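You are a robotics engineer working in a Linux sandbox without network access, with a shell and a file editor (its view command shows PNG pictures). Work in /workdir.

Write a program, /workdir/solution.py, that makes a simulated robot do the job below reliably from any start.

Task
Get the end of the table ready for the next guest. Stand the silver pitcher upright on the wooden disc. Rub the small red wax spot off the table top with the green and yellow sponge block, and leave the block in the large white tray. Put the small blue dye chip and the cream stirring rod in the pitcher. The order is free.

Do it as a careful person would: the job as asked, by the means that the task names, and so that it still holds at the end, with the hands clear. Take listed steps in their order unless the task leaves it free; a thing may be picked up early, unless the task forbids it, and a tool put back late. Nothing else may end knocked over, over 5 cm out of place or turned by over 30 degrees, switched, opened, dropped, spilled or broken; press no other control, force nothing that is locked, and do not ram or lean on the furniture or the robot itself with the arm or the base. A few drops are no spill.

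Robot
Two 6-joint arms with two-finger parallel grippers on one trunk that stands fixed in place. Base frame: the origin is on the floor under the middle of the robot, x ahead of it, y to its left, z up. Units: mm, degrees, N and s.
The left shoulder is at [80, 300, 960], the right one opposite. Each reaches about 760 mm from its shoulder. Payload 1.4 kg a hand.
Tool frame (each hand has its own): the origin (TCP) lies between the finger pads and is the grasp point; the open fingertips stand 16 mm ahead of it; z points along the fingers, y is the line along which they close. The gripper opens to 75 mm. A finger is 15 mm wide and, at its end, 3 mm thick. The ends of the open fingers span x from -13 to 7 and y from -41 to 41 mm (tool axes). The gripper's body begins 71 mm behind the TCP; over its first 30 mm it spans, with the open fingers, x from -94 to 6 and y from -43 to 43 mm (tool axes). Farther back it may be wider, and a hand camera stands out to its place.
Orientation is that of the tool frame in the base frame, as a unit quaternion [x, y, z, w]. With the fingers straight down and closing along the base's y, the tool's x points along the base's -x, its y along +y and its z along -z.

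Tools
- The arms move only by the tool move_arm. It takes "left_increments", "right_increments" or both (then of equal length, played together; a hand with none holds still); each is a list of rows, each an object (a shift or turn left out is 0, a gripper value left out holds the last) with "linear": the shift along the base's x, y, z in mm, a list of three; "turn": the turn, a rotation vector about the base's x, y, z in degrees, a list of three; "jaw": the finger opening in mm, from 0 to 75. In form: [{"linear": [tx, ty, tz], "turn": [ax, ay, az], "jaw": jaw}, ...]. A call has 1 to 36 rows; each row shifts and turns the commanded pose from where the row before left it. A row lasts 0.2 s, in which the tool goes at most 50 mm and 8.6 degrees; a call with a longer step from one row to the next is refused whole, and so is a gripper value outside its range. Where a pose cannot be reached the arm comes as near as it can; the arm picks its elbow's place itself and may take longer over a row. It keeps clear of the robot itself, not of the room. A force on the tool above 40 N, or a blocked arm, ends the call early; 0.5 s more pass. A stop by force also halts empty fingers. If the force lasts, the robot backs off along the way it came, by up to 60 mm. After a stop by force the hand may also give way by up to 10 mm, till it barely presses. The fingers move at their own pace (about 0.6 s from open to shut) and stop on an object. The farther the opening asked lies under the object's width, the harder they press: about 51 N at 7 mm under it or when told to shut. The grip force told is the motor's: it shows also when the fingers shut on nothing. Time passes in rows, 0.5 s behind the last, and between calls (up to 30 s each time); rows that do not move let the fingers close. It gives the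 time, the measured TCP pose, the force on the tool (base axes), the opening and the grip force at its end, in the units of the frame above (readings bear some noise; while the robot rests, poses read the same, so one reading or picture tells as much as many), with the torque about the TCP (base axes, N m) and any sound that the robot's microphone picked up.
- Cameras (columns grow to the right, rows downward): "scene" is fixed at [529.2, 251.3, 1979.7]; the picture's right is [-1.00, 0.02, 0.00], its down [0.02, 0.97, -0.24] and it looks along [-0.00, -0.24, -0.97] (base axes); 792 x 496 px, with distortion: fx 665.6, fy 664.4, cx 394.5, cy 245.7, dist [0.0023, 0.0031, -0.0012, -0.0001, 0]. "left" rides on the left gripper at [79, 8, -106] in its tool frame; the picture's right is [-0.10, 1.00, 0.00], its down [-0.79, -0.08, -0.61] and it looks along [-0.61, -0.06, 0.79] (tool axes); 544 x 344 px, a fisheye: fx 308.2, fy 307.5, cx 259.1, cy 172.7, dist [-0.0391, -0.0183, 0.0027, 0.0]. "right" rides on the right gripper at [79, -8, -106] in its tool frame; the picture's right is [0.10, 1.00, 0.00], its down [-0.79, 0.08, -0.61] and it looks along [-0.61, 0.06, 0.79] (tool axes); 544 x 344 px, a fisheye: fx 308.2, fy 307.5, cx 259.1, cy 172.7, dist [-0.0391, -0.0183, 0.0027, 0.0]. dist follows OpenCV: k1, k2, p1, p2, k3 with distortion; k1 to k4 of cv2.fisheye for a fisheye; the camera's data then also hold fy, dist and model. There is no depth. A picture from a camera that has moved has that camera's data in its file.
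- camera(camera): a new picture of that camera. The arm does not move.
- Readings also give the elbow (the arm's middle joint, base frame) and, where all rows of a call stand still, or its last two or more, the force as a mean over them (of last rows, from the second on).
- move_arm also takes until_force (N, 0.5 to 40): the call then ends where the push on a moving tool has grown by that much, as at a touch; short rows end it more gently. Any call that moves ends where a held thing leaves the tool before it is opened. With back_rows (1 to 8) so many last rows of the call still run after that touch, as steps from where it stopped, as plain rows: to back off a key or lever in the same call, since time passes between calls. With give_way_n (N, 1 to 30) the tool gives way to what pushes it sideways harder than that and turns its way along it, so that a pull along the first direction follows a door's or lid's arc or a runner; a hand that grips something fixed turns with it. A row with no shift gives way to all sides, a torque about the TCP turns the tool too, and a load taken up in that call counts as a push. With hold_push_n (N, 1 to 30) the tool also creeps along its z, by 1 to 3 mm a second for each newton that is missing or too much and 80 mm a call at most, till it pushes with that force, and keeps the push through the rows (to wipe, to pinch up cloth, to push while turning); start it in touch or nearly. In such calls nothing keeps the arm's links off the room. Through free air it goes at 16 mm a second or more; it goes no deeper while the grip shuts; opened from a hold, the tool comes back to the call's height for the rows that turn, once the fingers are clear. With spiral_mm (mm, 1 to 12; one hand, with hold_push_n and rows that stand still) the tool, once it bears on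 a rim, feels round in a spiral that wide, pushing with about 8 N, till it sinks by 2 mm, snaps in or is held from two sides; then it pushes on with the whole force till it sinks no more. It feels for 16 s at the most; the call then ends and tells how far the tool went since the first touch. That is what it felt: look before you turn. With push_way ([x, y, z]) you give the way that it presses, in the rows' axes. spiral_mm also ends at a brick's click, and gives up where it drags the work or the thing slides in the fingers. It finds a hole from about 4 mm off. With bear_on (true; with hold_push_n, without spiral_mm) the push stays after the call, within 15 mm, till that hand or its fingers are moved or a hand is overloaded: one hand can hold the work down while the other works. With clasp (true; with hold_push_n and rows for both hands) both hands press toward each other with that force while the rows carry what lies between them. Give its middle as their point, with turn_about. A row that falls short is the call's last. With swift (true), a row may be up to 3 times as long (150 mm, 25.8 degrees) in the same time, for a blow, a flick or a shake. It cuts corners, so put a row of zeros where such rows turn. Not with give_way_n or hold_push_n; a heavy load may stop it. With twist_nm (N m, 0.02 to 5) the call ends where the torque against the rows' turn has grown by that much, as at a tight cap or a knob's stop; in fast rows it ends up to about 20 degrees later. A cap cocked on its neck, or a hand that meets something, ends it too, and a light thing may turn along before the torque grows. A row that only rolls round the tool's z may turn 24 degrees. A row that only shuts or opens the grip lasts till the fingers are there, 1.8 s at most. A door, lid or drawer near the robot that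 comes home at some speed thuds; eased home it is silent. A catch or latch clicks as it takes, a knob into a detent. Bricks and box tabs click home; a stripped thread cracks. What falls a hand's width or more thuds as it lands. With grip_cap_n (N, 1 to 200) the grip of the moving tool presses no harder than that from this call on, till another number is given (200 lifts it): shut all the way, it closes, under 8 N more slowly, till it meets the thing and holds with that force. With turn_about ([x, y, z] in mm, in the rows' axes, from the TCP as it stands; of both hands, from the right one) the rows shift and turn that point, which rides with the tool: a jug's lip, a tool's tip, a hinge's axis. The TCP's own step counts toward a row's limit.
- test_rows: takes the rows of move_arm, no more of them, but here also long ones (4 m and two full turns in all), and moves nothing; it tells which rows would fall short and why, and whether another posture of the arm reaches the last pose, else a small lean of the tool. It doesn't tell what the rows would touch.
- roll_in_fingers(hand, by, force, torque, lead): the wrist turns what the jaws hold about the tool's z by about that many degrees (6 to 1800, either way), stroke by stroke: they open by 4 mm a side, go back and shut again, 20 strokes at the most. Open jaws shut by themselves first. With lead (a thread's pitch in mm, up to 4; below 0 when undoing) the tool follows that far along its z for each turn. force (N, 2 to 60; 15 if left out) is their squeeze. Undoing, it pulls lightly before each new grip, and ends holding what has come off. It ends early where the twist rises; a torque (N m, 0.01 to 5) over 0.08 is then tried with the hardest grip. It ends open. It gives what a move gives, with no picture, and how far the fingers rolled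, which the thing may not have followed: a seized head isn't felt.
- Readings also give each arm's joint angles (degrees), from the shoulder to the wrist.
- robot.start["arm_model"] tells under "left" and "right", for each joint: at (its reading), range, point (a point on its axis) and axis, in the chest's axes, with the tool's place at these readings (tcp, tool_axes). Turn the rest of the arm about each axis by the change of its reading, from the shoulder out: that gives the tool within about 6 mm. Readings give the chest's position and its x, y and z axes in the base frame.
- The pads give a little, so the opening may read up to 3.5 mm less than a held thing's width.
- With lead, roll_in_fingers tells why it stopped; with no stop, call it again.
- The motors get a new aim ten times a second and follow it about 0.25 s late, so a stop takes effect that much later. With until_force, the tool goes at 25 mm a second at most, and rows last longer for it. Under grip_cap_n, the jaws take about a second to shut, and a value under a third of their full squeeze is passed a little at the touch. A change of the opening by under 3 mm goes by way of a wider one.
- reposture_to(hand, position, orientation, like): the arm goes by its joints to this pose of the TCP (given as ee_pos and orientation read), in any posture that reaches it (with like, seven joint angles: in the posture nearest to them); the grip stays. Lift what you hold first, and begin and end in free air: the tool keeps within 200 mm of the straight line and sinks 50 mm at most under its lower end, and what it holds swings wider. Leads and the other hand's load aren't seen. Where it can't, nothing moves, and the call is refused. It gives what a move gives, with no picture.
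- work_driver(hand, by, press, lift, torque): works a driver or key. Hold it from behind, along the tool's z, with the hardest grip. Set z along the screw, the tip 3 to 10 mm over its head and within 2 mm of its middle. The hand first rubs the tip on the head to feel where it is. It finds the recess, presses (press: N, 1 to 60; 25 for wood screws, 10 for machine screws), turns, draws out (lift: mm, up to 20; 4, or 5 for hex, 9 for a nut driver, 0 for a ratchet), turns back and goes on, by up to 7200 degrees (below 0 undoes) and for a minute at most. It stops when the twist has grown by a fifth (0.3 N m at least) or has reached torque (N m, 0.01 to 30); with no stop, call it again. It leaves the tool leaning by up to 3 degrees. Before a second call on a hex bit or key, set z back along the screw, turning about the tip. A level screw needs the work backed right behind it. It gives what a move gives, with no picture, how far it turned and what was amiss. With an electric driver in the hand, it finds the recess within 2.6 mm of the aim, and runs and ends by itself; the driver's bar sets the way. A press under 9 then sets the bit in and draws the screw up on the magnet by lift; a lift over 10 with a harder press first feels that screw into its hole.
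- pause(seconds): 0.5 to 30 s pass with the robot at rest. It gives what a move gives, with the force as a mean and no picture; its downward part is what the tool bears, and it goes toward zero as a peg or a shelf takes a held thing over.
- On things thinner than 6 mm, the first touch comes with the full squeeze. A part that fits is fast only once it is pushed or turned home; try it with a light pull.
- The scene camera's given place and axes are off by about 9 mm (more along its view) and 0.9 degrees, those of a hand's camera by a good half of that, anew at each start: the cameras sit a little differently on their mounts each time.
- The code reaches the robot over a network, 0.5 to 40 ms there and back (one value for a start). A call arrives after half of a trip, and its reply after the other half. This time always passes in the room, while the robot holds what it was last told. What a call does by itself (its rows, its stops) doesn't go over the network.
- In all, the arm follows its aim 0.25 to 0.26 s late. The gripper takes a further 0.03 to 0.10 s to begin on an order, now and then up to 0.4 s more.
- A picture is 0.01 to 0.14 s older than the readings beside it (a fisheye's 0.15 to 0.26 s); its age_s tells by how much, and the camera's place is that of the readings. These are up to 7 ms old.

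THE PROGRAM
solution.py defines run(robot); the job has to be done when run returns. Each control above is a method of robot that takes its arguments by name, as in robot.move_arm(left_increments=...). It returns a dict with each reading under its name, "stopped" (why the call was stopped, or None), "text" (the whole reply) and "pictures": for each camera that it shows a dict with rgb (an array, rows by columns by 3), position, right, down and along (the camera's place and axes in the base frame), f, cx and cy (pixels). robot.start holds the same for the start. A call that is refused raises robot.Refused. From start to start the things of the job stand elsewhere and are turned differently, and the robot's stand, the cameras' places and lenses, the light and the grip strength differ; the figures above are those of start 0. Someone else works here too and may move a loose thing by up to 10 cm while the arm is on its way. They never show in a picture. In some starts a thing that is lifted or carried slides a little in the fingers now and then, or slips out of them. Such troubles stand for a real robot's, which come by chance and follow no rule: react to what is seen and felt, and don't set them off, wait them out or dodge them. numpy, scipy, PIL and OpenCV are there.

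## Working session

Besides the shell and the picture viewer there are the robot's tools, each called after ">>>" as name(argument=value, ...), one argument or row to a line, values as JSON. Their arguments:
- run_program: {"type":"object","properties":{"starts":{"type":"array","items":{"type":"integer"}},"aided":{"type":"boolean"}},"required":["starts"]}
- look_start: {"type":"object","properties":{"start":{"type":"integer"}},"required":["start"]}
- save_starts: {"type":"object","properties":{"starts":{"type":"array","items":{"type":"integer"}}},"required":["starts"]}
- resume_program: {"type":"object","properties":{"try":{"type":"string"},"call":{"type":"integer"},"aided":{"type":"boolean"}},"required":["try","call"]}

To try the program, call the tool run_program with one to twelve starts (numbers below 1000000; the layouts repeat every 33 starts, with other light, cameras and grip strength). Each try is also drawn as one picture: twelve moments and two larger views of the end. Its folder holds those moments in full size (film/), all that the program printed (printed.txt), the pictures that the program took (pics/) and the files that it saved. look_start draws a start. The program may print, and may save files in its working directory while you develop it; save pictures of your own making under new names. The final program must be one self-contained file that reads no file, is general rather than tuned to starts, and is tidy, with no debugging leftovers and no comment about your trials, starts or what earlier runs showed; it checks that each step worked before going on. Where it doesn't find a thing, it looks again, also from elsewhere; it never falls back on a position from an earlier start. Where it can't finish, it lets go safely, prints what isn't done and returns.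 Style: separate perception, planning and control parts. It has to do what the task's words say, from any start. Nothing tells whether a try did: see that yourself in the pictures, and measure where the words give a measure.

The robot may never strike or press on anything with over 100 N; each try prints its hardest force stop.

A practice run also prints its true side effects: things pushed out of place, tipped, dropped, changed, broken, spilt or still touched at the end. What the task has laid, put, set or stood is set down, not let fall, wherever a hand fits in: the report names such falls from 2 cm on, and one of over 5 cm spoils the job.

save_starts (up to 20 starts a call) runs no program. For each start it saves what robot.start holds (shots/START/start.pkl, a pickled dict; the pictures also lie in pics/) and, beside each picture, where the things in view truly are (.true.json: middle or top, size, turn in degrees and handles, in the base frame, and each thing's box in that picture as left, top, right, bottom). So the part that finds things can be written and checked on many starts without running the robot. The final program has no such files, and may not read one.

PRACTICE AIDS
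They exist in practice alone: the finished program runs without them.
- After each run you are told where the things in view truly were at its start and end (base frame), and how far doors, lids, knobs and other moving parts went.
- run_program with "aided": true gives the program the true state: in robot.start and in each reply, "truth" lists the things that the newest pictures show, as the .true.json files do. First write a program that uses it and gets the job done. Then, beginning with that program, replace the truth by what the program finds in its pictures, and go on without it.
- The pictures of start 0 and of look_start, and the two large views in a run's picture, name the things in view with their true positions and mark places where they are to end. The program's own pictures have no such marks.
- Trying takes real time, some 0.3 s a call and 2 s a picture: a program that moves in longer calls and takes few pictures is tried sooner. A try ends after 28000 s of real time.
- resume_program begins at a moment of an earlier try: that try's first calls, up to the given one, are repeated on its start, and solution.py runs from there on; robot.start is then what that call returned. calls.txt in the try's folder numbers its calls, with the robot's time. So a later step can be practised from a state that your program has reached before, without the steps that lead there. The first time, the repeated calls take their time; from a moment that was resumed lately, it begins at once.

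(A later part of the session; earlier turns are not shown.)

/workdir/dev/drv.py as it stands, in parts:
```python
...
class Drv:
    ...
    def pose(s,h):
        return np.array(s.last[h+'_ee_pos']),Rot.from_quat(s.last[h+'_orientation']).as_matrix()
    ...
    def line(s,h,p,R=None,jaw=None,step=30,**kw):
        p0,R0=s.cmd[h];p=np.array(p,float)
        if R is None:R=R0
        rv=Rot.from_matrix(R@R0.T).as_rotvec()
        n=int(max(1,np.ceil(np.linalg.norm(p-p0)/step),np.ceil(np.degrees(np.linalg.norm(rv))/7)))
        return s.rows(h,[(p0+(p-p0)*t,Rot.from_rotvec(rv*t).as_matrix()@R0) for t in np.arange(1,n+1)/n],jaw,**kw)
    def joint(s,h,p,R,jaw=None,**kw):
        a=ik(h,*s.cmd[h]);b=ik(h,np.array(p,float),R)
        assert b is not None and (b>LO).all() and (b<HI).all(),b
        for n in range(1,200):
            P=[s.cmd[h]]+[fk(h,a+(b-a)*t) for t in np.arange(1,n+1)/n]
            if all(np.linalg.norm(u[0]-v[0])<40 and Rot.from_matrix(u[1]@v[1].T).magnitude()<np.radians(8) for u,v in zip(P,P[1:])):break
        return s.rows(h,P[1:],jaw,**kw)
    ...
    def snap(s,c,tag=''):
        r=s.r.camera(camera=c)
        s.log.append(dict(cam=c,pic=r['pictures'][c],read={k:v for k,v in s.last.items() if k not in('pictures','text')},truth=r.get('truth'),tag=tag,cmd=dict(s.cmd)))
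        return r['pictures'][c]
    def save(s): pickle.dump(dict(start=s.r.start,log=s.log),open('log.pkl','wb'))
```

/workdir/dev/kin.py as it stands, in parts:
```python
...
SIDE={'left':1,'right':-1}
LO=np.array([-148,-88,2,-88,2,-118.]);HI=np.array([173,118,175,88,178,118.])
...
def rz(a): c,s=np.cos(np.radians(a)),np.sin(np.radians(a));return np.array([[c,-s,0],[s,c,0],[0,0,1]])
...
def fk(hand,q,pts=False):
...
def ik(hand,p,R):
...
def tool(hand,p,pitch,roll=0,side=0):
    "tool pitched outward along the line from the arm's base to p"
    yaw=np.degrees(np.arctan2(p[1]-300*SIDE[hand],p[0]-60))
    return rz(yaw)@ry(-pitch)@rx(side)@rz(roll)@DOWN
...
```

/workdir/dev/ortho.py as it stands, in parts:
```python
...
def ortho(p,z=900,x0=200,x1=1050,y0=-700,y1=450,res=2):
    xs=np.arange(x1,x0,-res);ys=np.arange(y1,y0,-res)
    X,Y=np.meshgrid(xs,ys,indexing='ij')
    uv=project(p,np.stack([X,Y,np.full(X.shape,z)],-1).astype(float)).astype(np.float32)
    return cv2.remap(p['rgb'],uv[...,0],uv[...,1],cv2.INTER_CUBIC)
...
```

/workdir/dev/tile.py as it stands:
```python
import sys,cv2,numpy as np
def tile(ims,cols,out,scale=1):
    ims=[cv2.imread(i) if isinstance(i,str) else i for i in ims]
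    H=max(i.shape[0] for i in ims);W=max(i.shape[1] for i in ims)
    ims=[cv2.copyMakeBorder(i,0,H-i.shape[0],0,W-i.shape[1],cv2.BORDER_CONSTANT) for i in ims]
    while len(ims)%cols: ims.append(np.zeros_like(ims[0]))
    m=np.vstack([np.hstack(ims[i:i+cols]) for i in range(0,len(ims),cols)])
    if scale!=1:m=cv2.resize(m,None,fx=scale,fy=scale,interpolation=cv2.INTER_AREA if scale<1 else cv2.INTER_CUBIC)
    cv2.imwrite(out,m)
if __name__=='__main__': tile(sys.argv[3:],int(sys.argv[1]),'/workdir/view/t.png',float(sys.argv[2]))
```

View /workdir/view/a.png

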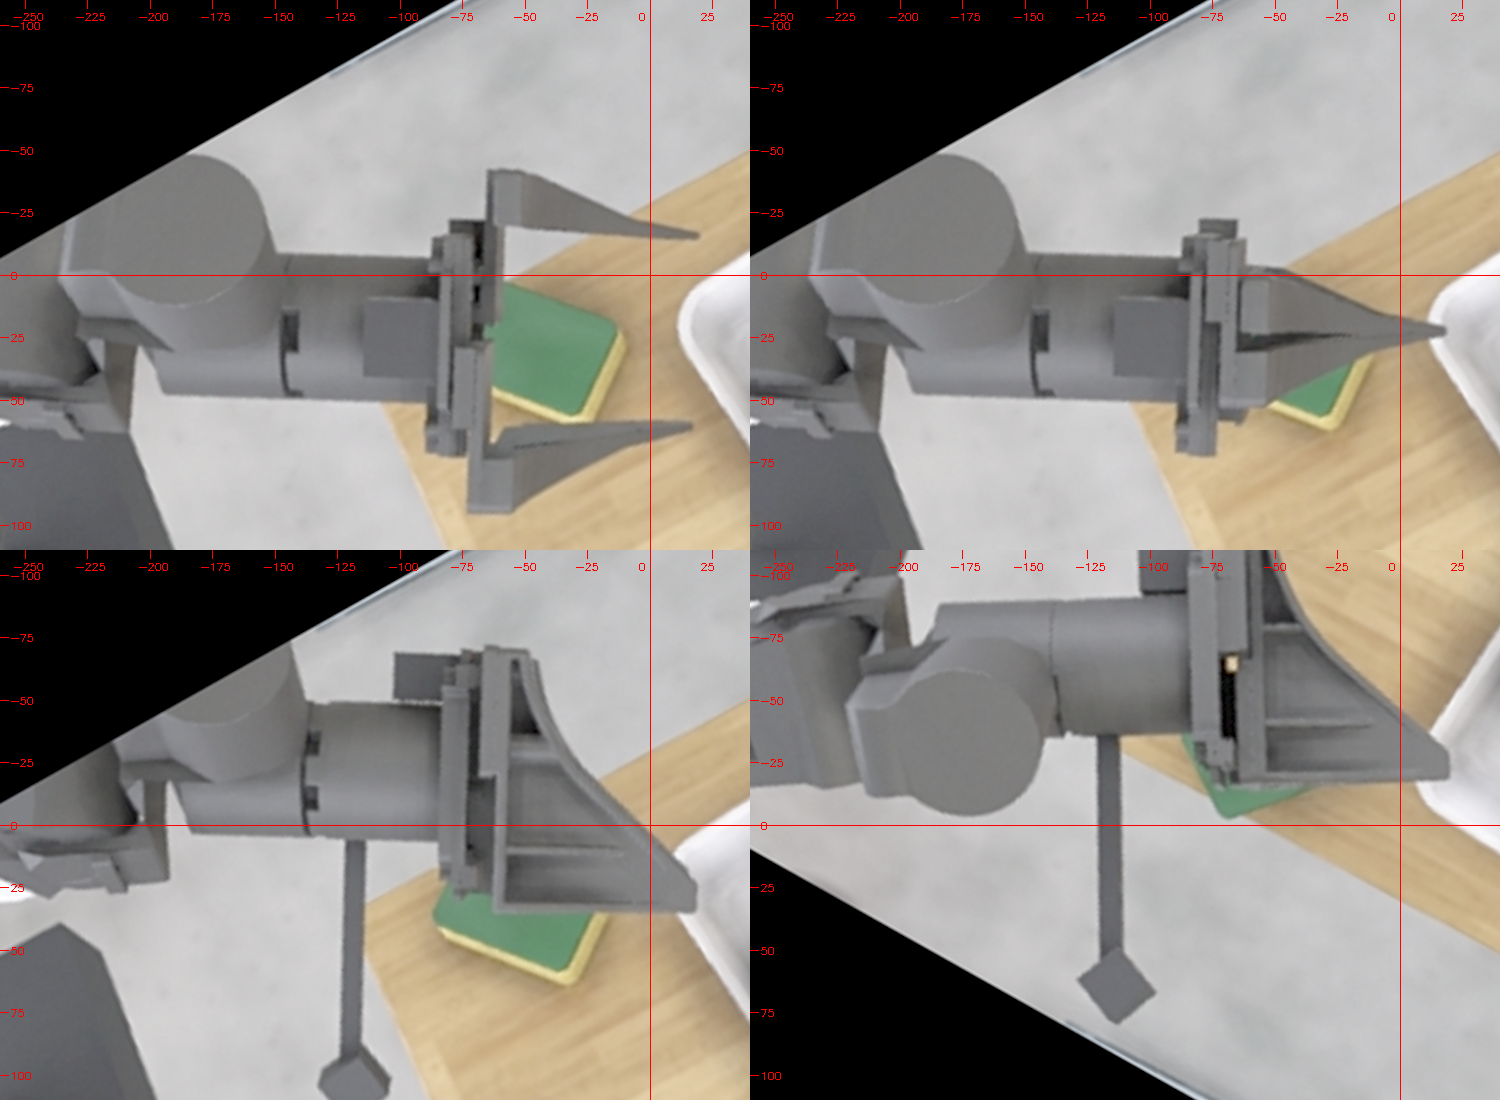

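View /workdir/view/t.png

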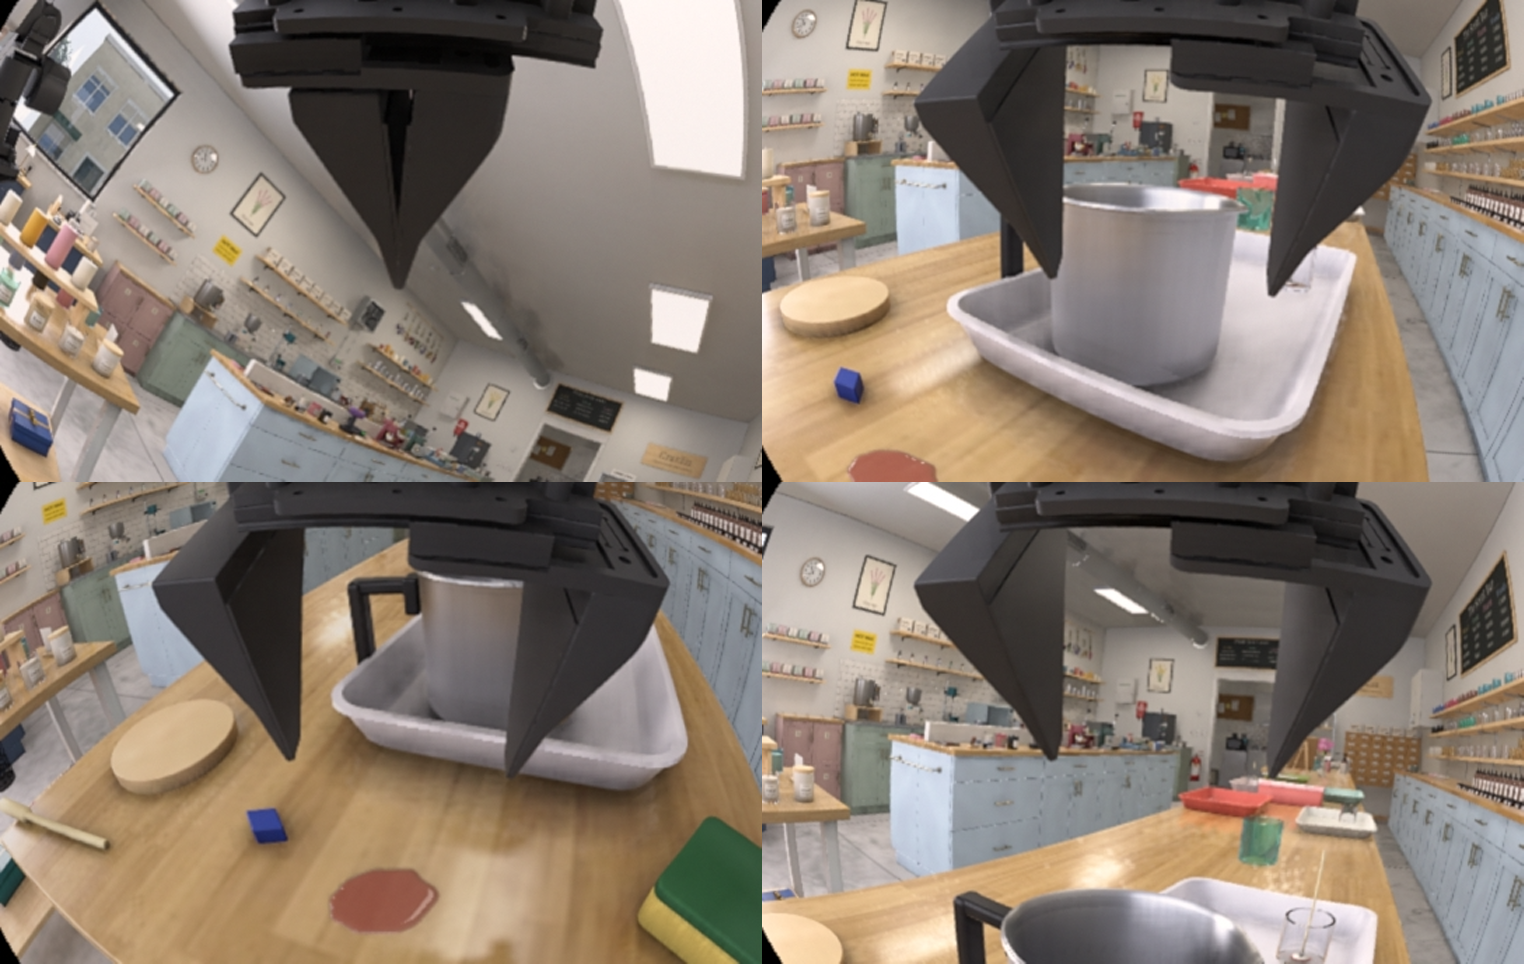

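```bash
cd /workdir; cat > dev/geo0.py <<'E'
import numpy as np
from kin import *
FZ=[16,8,0,-10,-20,-30,-40,-50,-65];FX=[-9,-15,-22,-31,-40,-51,-67,-96,-97];FT=[3,4.5,6,8,12,16,20,25,26]
def hand_points(w):
    P=[]
    for z,x0,t in zip(FZ,FX,FT):
        for x in np.linspace(x0,6,int((6-x0)/15)+2):
            for s in(1,-1):P+=[[x,s*w/2,z],[x,s*(w/2+t),z]]
    for z in(-68,-88):
        for x in np.linspace(-94,6,5):
            for y in(-47,0,47):P.append([x,y,z])
    for z in(-110,-140,-170,-200):
        for a in np.arange(8)*np.pi/4:P.append([-44+36*np.cos(a),36*np.sin(a),z])
    for x in(10,30,50):P.append([x,0,-113])
    for dx,dz in((16,0),(-16,0),(0,16),(0,-16)):
        for y in(-20,20):P.append([86+dx,y,-114+dz])
    return np.array(P,float)
def clear(P,T):
    d=P[:,2]-900
    for n,r,top in(('pouring pitcher',105,1016),('large wooden lid',60,914),('sponge',55,932)):
        c=T[n]['centre'];d=np.minimum(d,np.maximum(np.hypot(P[:,0]-c[0],P[:,1]-c[1])-r,P[:,2]-top))
    c=np.array(T['work tray']['centre']);L=(P-c)@rz(T['work tray']['yaw'])
    d=np.minimum(d,np.maximum(np.maximum(abs(L[:,0])-118,abs(L[:,1])-210),P[:,2]-940))
    d=np.minimum(d,np.maximum(np.hypot(L[:,0]+50,L[:,1]+120)-45,P[:,2]-1030))
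    return d.min()
E
cat > solution.py <<'E'
import sys,time
sys.path.insert(0,'/workdir/dev')
from drv import *
from geo0 import *
def run(robot):
    d=Drv(robot);t0=time.time()
    T={t['name']:t for t in robot.start['truth']}
    H=hand_points(75)
    for h in SIDE:
        p,R=d.cmd[h];d.line(h,[p[0],p[1],1020]);
        P=[300,450*SIDE[h],1100];d.joint(h,P,tool(h,P,25))
    d.snap('scene')
    rng=np.random.default_rng(1)
    tg=[np.array(T[n]['centre'],float) for n in('dye chip','large wooden lid','sponge')]
    for h in ('right','left'):
        n=0;home=ik(h,*d.cmd[h])
        def ok(a,b):
            for t in np.linspace(0,1,25):
                p,R=fk(h,a+(b-a)*t)
                if clear(p+H@R.T,T)<30 or p[0]<280: return False
            return True
        while n<14:
            P=np.array([rng.uniform(300,700),rng.uniform(-300,300),rng.uniform(950,1120)])
            R=tool(h,P,rng.uniform(-5,55),rng.uniform(-110,110),rng.uniform(-30,30))
            q=ik(h,P,R)
            if q is None or (q<LO+3).any() or (q>HI-3).any() or q[2]<22: continue
            c=P+R@[79,0,-106];v=R@[-.3,0,.95]
            if sum((x-c)@v/np.linalg.norm(x-c)>.9 for x in tg)<2: continue
            if not ok(ik(h,*d.cmd[h]),q) or (n==13 and not ok(q,home)): continue
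            n+=1
            d.joint(h,P,R);d.snap(h)
        d.joint(h,*fk(h,home))
    d.save();print(time.time()-t0)
E
```

```text
(no output)
```

>>> run_program(
  starts=[5,9,12,18],
  aided=true,
)

```text
start 5: the program ran to its end; ended at 85 s after 63 calls; force stops 0; side effects: none; picture: runs/007_start5/film.png
truly, at the start (base frame, mm): pouring pitcher middle [626.0, 2.0, 960.0], turned 95.0 degrees; large wooden lid middle [608.0, 196.0, 907.0], turned 81.0 degrees; sponge middle [388.0, -228.0, 916.0]; work tray middle [736.0, -50.0, 920.0], turned 85.0 degrees; dye chip middle [387.0, 77.0, 906.0], turned -114.0 degrees; stirring rod middle [347.0, 257.0, 907.0], turned 180.0 degrees
truly, at the end (base frame, mm): pouring pitcher middle [626.0, 2.0, 960.0], turned 95.0 degrees; large wooden lid middle [608.0, 196.0, 907.0], turned 81.0 degrees; sponge middle [388.0, -228.0, 916.0]; work tray middle [736.0, -50.0, 920.0], turned 85.0 degrees; dye chip middle [387.0, 77.0, 906.0], turned -114.0 degrees; stirring rod middle [347.0, 257.0, 907.0], turned 180.0 degrees
249.74335646629333

start 9: the program ran to its end; ended at 93 s after 63 calls; force stops 0; side effects: none; picture: runs/007_start9/film.png
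truly, at the start (base frame, mm): pouring pitcher middle [663.0, -217.0, 960.0], turned 98.0 degrees; large wooden lid middle [598.0, 99.0, 907.0], turned 19.0 degrees; sponge middle [387.0, -307.0, 916.0]; work tray middle [775.0, -264.0, 920.0], turned 88.0 degrees; dye chip middle [404.0, 133.0, 906.0], turned 83.0 degrees; stirring rod middle [347.0, 157.0, 907.0], turned 180.0 degrees
truly, at the end (base frame, mm): pouring pitcher middle [663.0, -217.0, 960.0], turned 98.0 degrees; large wooden lid middle [598.0, 99.0, 907.0], turned 19.0 degrees; sponge middle [387.0, -307.0, 916.0]; work tray middle [775.0, -264.0, 920.0], turned 88.0 degrees; dye chip middle [404.0, 133.0, 906.0], turned 83.0 degrees; stirring rod middle [347.0, 157.0, 907.0], turned 180.0 degrees
262.4216344356537

start 12: the program ran to its end; ended at 94 s after 63 calls; force stops 0; side effects: none; picture: runs/007_start12/film.png
truly, at the start (base frame, mm): pouring pitcher middle [703.0, -168.0, 960.0], turned 115.0 degrees; large wooden lid middle [578.0, 134.0, 907.0], turned -130.0 degrees; sponge middle [489.0, -213.0, 916.0]; work tray middle [824.0, -181.0, 920.0], turned 105.0 degrees; dye chip middle [461.0, 139.0, 906.0], turned 99.0 degrees; stirring rod middle [397.0, 207.0, 907.0], turned 180.0 degrees
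truly, at the end (base frame, mm): pouring pitcher middle [703.0, -168.0, 960.0], turned 115.0 degrees; large wooden lid middle [578.0, 134.0, 907.0], turned -130.0 degrees; sponge middle [489.0, -213.0, 916.0]; work tray middle [824.0, -181.0, 920.0], turned 105.0 degrees; dye chip middle [461.0, 139.0, 906.0], turned 99.0 degrees; stirring rod middle [397.0, 207.0, 907.0], turned 180.0 degrees
268.895623922348

start 18: the program ran to its end; ended at 85 s after 63 calls; force stops 0; side effects: none; picture: runs/007_start18/film.png
truly, at the start (base frame, mm): pouring pitcher middle [740.0, -478.0, 960.0], turned -109.0 degrees; large wooden lid middle [795.0, -71.0, 907.0], turned 26.0 degrees; sponge middle [356.0, -177.0, 916.0]; work tray middle [661.0, -385.0, 920.0], turned -119.0 degrees; dye chip middle [525.0, -14.0, 906.0], turned 3.0 degrees; stirring rod middle [640.0, 149.0, 907.0], turned 135.0 degrees; votive jar middle [580.0, -283.0, 929.0], turned -119.0 degrees; extra long wick middle [580.0, -283.0, 968.0], turned -119.0 degrees
truly, at the end (base frame, mm): pouring pitcher middle [740.0, -478.0, 960.0], turned -109.0 degrees; large wooden lid middle [795.0, -71.0, 907.0], turned 26.0 degrees; sponge middle [356.0, -177.0, 916.0]; work tray middle [661.0, -385.0, 920.0], turned -119.0 degrees; dye chip middle [525.0, -14.0, 906.0], turned 3.0 degrees; stirring rod middle [640.0, 149.0, 907.0], turned 135.0 degrees; extra long wick middle [580.0, -283.0, 968.0], turned -119.0 degrees; votive jar middle [580.0, -283.0, 929.0], turned -119.0 degrees
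252.48466229438782
```

```bash
mkdir -p /workdir/parts; cd /workdir; cat > parts/p0_base.py <<'E'
"""Gets the end of the table ready for the next guest.

The wax spot is rubbed off with the sponge, the sponge is left in the tray, the dye chip and the
stirring rod go into the pitcher, and the pitcher is stood on the wooden disc.

Parts: geometry, perception, planning, control, and the job itself.  Units are mm, degrees and N.
"""
import itertools

import cv2
import numpy as np
from scipy.spatial.transform import Rotation

# ======================================================================================
# Geometry: frames, the arms and the shapes of the things
# ======================================================================================

UP = np.array([0.0, 0.0, 1.0])
SIDE = {"left": 1, "right": -1}


def turn(axis, degrees):
    """Rotation matrices about the x, y or z axis (0, 1, 2); degrees may be an array."""
    angle = np.radians(np.asarray(degrees, float))
    i, j = (axis + 1) % 3, (axis + 2) % 3
    matrix = np.zeros(angle.shape + (3, 3))
    matrix[..., axis, axis] = 1
    matrix[..., i, i] = matrix[..., j, j] = np.cos(angle)
    matrix[..., j, i] = np.sin(angle)
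    matrix[..., i, j] = -np.sin(angle)
    return matrix


def frame(position=(0, 0, 0), axes=None):
    """Homogeneous frames from positions and rotation matrices."""
    position = np.asarray(position, float)
    axes = np.eye(3) if axes is None else np.asarray(axes, float)
    result = np.zeros(np.broadcast_shapes(position.shape[:-1], axes.shape[:-2]) + (4, 4))
    result[..., :3, :3], result[..., :3, 3], result[..., 3, 3] = axes, position, 1
    return result


def inverse(pose):
    axes = np.swapaxes(pose[..., :3, :3], -1, -2)
    return frame(-(axes @ pose[..., :3, 3:])[..., 0], axes)


def place(pose, points):
    """Points given in a frame, expressed in its parent."""
    return points @ np.swapaxes(pose[..., :3, :3], -1, -2) + pose[..., None, :3, 3]


def shifted(pose, shift):
    result = np.array(pose, float)
    result[..., :3, 3] += shift
    return result


def standing(x, y, z, yaw=0.0):
    """The frame of an upright thing."""
    return frame(np.stack(np.broadcast_arrays(x, y, z), -1), turn(2, yaw))


def heading(vector):
    return np.degrees(np.arctan2(vector[..., 1], vector[..., 0]))


def yaw_of(pose):
    return heading(pose[..., :3, 0])


def wrap(degrees):
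    return (degrees + 180) % 360 - 180


def unit(vector):
    return vector / (np.linalg.norm(vector, axis=-1, keepdims=True) + 1e-12)


def from_rotvec(degrees):
    return Rotation.from_rotvec(degrees, degrees=True).as_matrix()


def to_rotvec(axes):
    return Rotation.from_matrix(axes).as_rotvec(degrees=True)


def flat_distance(a, b):
    return np.linalg.norm(a[..., :2, 3] - b[..., :2, 3], axis=-1)


UPPER_ARM = np.array([0.0, 0.0, 264.0])
FOREARM = np.array([245.0, 0.0, 60.0])
WRIST_DROP = 74.0
WRIST_TO_TCP = np.array([44.0, 0.0, 166.3])
FINGERS_DOWN = np.diag([-1.0, 1.0, -1.0])
JOINT_LOW = np.array([-148.0, -88.0, 2.0, -88.0, 2.0, -118.0])
JOINT_HIGH = np.array([173.0, 118.0, 175.0, 88.0, 178.0, 118.0])
STRAIGHT_ELBOW = np.degrees(np.arctan2(FOREARM[2], FOREARM[0]))
FULL_OPENING = 75.0
FINGERTIP = 16.0


def arm_base(hand):
    return np.array([60.0, 300.0 * SIDE[hand], 960.0])


def arm_chain(hand, joints):
    """The tool's frame, and a point on each joint's axis with the axis itself."""
    q, s = np.asarray(joints, float), SIDE[hand]
    axes = turn(2, -s * q[..., 0])
    pitch_axis = axes[..., 1]
    shoulder = arm_base(hand) + 20.0 * axes[..., 0]
    axes = axes @ turn(1, q[..., 1])
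    elbow = shoulder + axes @ UPPER_ARM
    axes = axes @ turn(1, q[..., 2] - 90)
    knuckle = elbow + axes @ FOREARM
    axes = axes @ turn(1, q[..., 3] - 90)
    wrist = knuckle - WRIST_DROP * axes[..., 2]
    swing_axis = s * axes[..., 0]
    axes = axes @ turn(0, s * (q[..., 4] - 90)) @ turn(2, s * q[..., 5]) @ FINGERS_DOWN
    points = np.stack([arm_base(hand) + 0 * wrist, shoulder, elbow, knuckle, wrist, wrist], -2)
    spin = np.stack([-s * UP + 0 * wrist, pitch_axis, pitch_axis, pitch_axis, swing_axis, -s * axes[..., 2]], -2)
    return frame(wrist + axes @ WRIST_TO_TCP, axes), points, spin


def tool_pose(hand, joints):
    return arm_chain(hand, joints)[0]


def joints_for(hand, pose):
    """The elbow-up joint angles that put the tool at a pose; NaN where it is too far away."""
    s, axes = SIDE[hand], pose[..., :3, :3]
    wrist = pose[..., :3, 3] - axes @ WRIST_TO_TCP - arm_base(hand)
    yaw = heading(wrist)
    m = turn(2, -yaw) @ axes @ FINGERS_DOWN
    pitch = np.arctan2(m[..., 0, 2], m[..., 2, 2])
    swing = np.degrees(np.arcsin(np.clip(-m[..., 1, 2], -1, 1)))
    roll = np.degrees(np.arctan2(m[..., 1, 0], m[..., 1, 1]))
    out = np.hypot(wrist[..., 0], wrist[..., 1]) - 20.0 + WRIST_DROP * np.sin(pitch)
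    up = wrist[..., 2] + WRIST_DROP * np.cos(pitch)
    a, b = np.linalg.norm(UPPER_ARM), np.linalg.norm(FOREARM)
    cosine = (out ** 2 + up ** 2 - a * a - b * b) / (2 * a * b)
    bend = np.arccos(np.where(np.abs(cosine) <= 1, cosine, np.nan))
    shoulder = np.degrees(np.arctan2(out, up) - np.arctan2(b * np.sin(bend), a + b * np.cos(bend)))
    elbow = np.degrees(bend) + STRAIGHT_ELBOW
    return np.stack([-s * yaw, shoulder, elbow, np.degrees(pitch) - shoulder - elbow + 180,
                     90 + s * swing, s * roll], -1)


def aimed_tool(hand, position, pitch, roll=0.0, swing=0.0):
    """A tool pose whose fingers lean outward, away from the arm's base, by pitch."""
    position = np.asarray(position, float)
    axes = turn(2, heading(position - arm_base(hand))) @ turn(1, -np.asarray(pitch)) @ turn(0, swing)
    return frame(position, axes @ turn(2, roll) @ FINGERS_DOWN)


def ring(length, width, corner, z, count=4):
    """The outline of a rounded rectangle at a height, anticlockwise."""
    points = []
    for quarter, (sx, sy) in enumerate([(1, 1), (-1, 1), (-1, -1), (1, -1)]):
        for angle in (quarter + np.linspace(0, 1, count)) * np.pi / 2:
            points.append([sx * (length / 2 - corner) + corner * np.cos(angle),
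                           sy * (width / 2 - corner) + corner * np.sin(angle), z])
    return np.array(points)


def circle(radius, z, count=48):
    angle = np.arange(count) * 2 * np.pi / count
    return np.stack([radius * np.cos(angle), radius * np.sin(angle), np.full(count, float(z))], 1)


def box(xs, ys, zs):
    return np.array(list(itertools.product(xs, ys, zs)), float)


def rod_piece(radius, start, end):
    return np.vstack([circle(radius, x, 12)[:, [2, 0, 1]] for x in (start, end)]) + [0, 0, ROD_AXIS_Z]


# Each thing's frame lies under its middle, on what it stands on.  The table's is the middle of its near
# edge with x along its length; x points to the pitcher's handle and to the rod's thick end.
TABLE_Z, TABLE_WIDTH, TABLE_LENGTH = 900.0, 580.0, 1600.0
TRAY_LENGTH, TRAY_WIDTH, TRAY_HEIGHT, TRAY_FLOOR, TRAY_SLOPE = 420.0, 235.0, 40.0, 4.0, 20.0
PITCHER_RADIUS, PITCHER_LIP, PITCHER_HEIGHT = 58.0, 61.0, 112.0
HANDLE_X, HANDLE_Z, HANDLE_HALF_WIDTH = (106.0, 118.0), (25.0, 104.0), 9.0
DISC_RADIUS, DISC_HEIGHT = 60.0, 14.0
SPONGE_LENGTH, SPONGE_WIDTH, SPONGE_HEIGHT = 90.0, 60.0, 32.0
CHIP_LENGTH, CHIP_WIDTH, CHIP_HEIGHT = 32.0, 22.0, 13.0
ROD_HALF, ROD_NECK, ROD_THIN, ROD_THICK, ROD_AXIS_Z = 90.0, 50.0, 5.0, 8.0, 7.0
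JAR_RADIUS, JAR_HEIGHT, WICK_RADIUS, WICK_HEIGHT = 26.0, 50.0, 20.0, 122.0

CHIP_FACE = np.array([[1, 0, 0], [0, 1, 0], [-1, 0, 0], [0, -1, 0]]) * [CHIP_LENGTH / 2, CHIP_WIDTH / 2, 0]

# The convex pieces of each thing, as their corner points.
PIECES = {
    "table": {"table": box((0, TABLE_LENGTH), (-TABLE_WIDTH / 2, TABLE_WIDTH / 2), (0,))},
    "tray": {"tray": np.vstack([ring(TRAY_LENGTH, TRAY_WIDTH, 30, TRAY_HEIGHT),
                                ring(TRAY_LENGTH, TRAY_WIDTH, 30, TRAY_HEIGHT - 4),
                                ring(TRAY_LENGTH - 2 * TRAY_SLOPE, TRAY_WIDTH - 2 * TRAY_SLOPE, 15, 0)])},
    "pitcher": {"body": np.vstack([circle(PITCHER_RADIUS - 2, 0), circle(PITCHER_LIP, PITCHER_HEIGHT)]),
                "grip": box(HANDLE_X, (-HANDLE_HALF_WIDTH, HANDLE_HALF_WIDTH), HANDLE_Z),
                "bar": box((PITCHER_RADIUS, HANDLE_X[1]), (-HANDLE_HALF_WIDTH, HANDLE_HALF_WIDTH),
                           (HANDLE_Z[1] - 12, HANDLE_Z[1]))},
    "disc": {"disc": np.vstack([circle(DISC_RADIUS, 0), circle(DISC_RADIUS, DISC_HEIGHT)])},
    "sponge": {"scourer": np.vstack([ring(SPONGE_LENGTH, SPONGE_WIDTH, 8, z) for z in (24, SPONGE_HEIGHT)]),
               "foam": np.vstack([ring(SPONGE_LENGTH, SPONGE_WIDTH, 8, z) for z in (0, 24)])},
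    "chip": {"chip": np.vstack([CHIP_FACE, CHIP_FACE + [0, 0, CHIP_HEIGHT]])},
    "rod": {"shaft": rod_piece(ROD_THIN, -ROD_HALF, ROD_NECK), "knob": rod_piece(ROD_THICK, ROD_NECK, ROD_HALF)},
    "jar": {"jar": np.vstack([circle(JAR_RADIUS, 0, 16), circle(JAR_RADIUS, JAR_HEIGHT, 16)])},
}

# A finger's sections along the tool's z: how far it reaches toward -x, and how thick it is.
FINGER_Z = np.array([16.0, 8.0, 0.0, -10.0, -20.0, -30.0, -40.0, -50.0, -65.0])
FINGER_BACK = np.array([-9.0, -15.0, -22.0, -31.0, -40.0, -51.0, -67.0, -96.0, -97.0])
FINGER_THICKNESS = np.array([3.0, 4.5, 6.0, 8.0, 12.0, 16.0, 20.0, 25.0, 26.0])
FINGER_FRONT = 6.0


def finger_points(opening, side):
    """Points on one finger's surface, in the tool's frame."""
    points = []
    for z, back, thickness in zip(FINGER_Z, FINGER_BACK, FINGER_THICKNESS):
        for x in np.linspace(back, FINGER_FRONT, int((FINGER_FRONT - back) / 20) + 2):
            points += [[x, side * opening / 2, z], [x, side * (opening / 2 + thickness), z]]
    return np.array(points)


PALM = box(np.linspace(-94, 6, 5), (-47, -24, 0, 24, 47), (-68, -88))
MOTORS = np.vstack([circle(radius, z, 8) + [-44, 0, 0] for radius, z in ((30, -110), (34, -140), (38, -180))])
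CAMERA_ARM = np.vstack([box((10, 30, 50), (0,), (-113,)), box((70, 102), (-20, 20), (-114,)),
                        box((86,), (-20, 20), (-98, -130))])
E
cat > dev/fs.py <<'E'
import numpy as np,cv2,pickle,sys
sys.path.insert(0,'/workdir/dev')
from tile import tile
ims=[]
for s in (22,23,29,13,10,6):
    p=pickle.load(open(f'shots/{s}/start.pkl','rb'))['pictures']['scene']
    from ortho import ortho
    o=ortho(p,900,250,900,-450,350,2).astype(np.float32)
    r,g,b=o[...,0],o[...,1],o[...,2];t=r+g+b+60
    f=[o[...,::-1]]+[np.repeat(x[...,None],3,2) for x in ((r-b)/t*900,(r-g)/t*2000+20,(g-(r+b)/2)/t*3000+80)]
    ims+=[np.clip(x,0,255).astype(np.uint8) for x in f]
tile(ims[:16],4,'view/t.png')
E
python3 dev/fs.py
```

```text
(no output)
```

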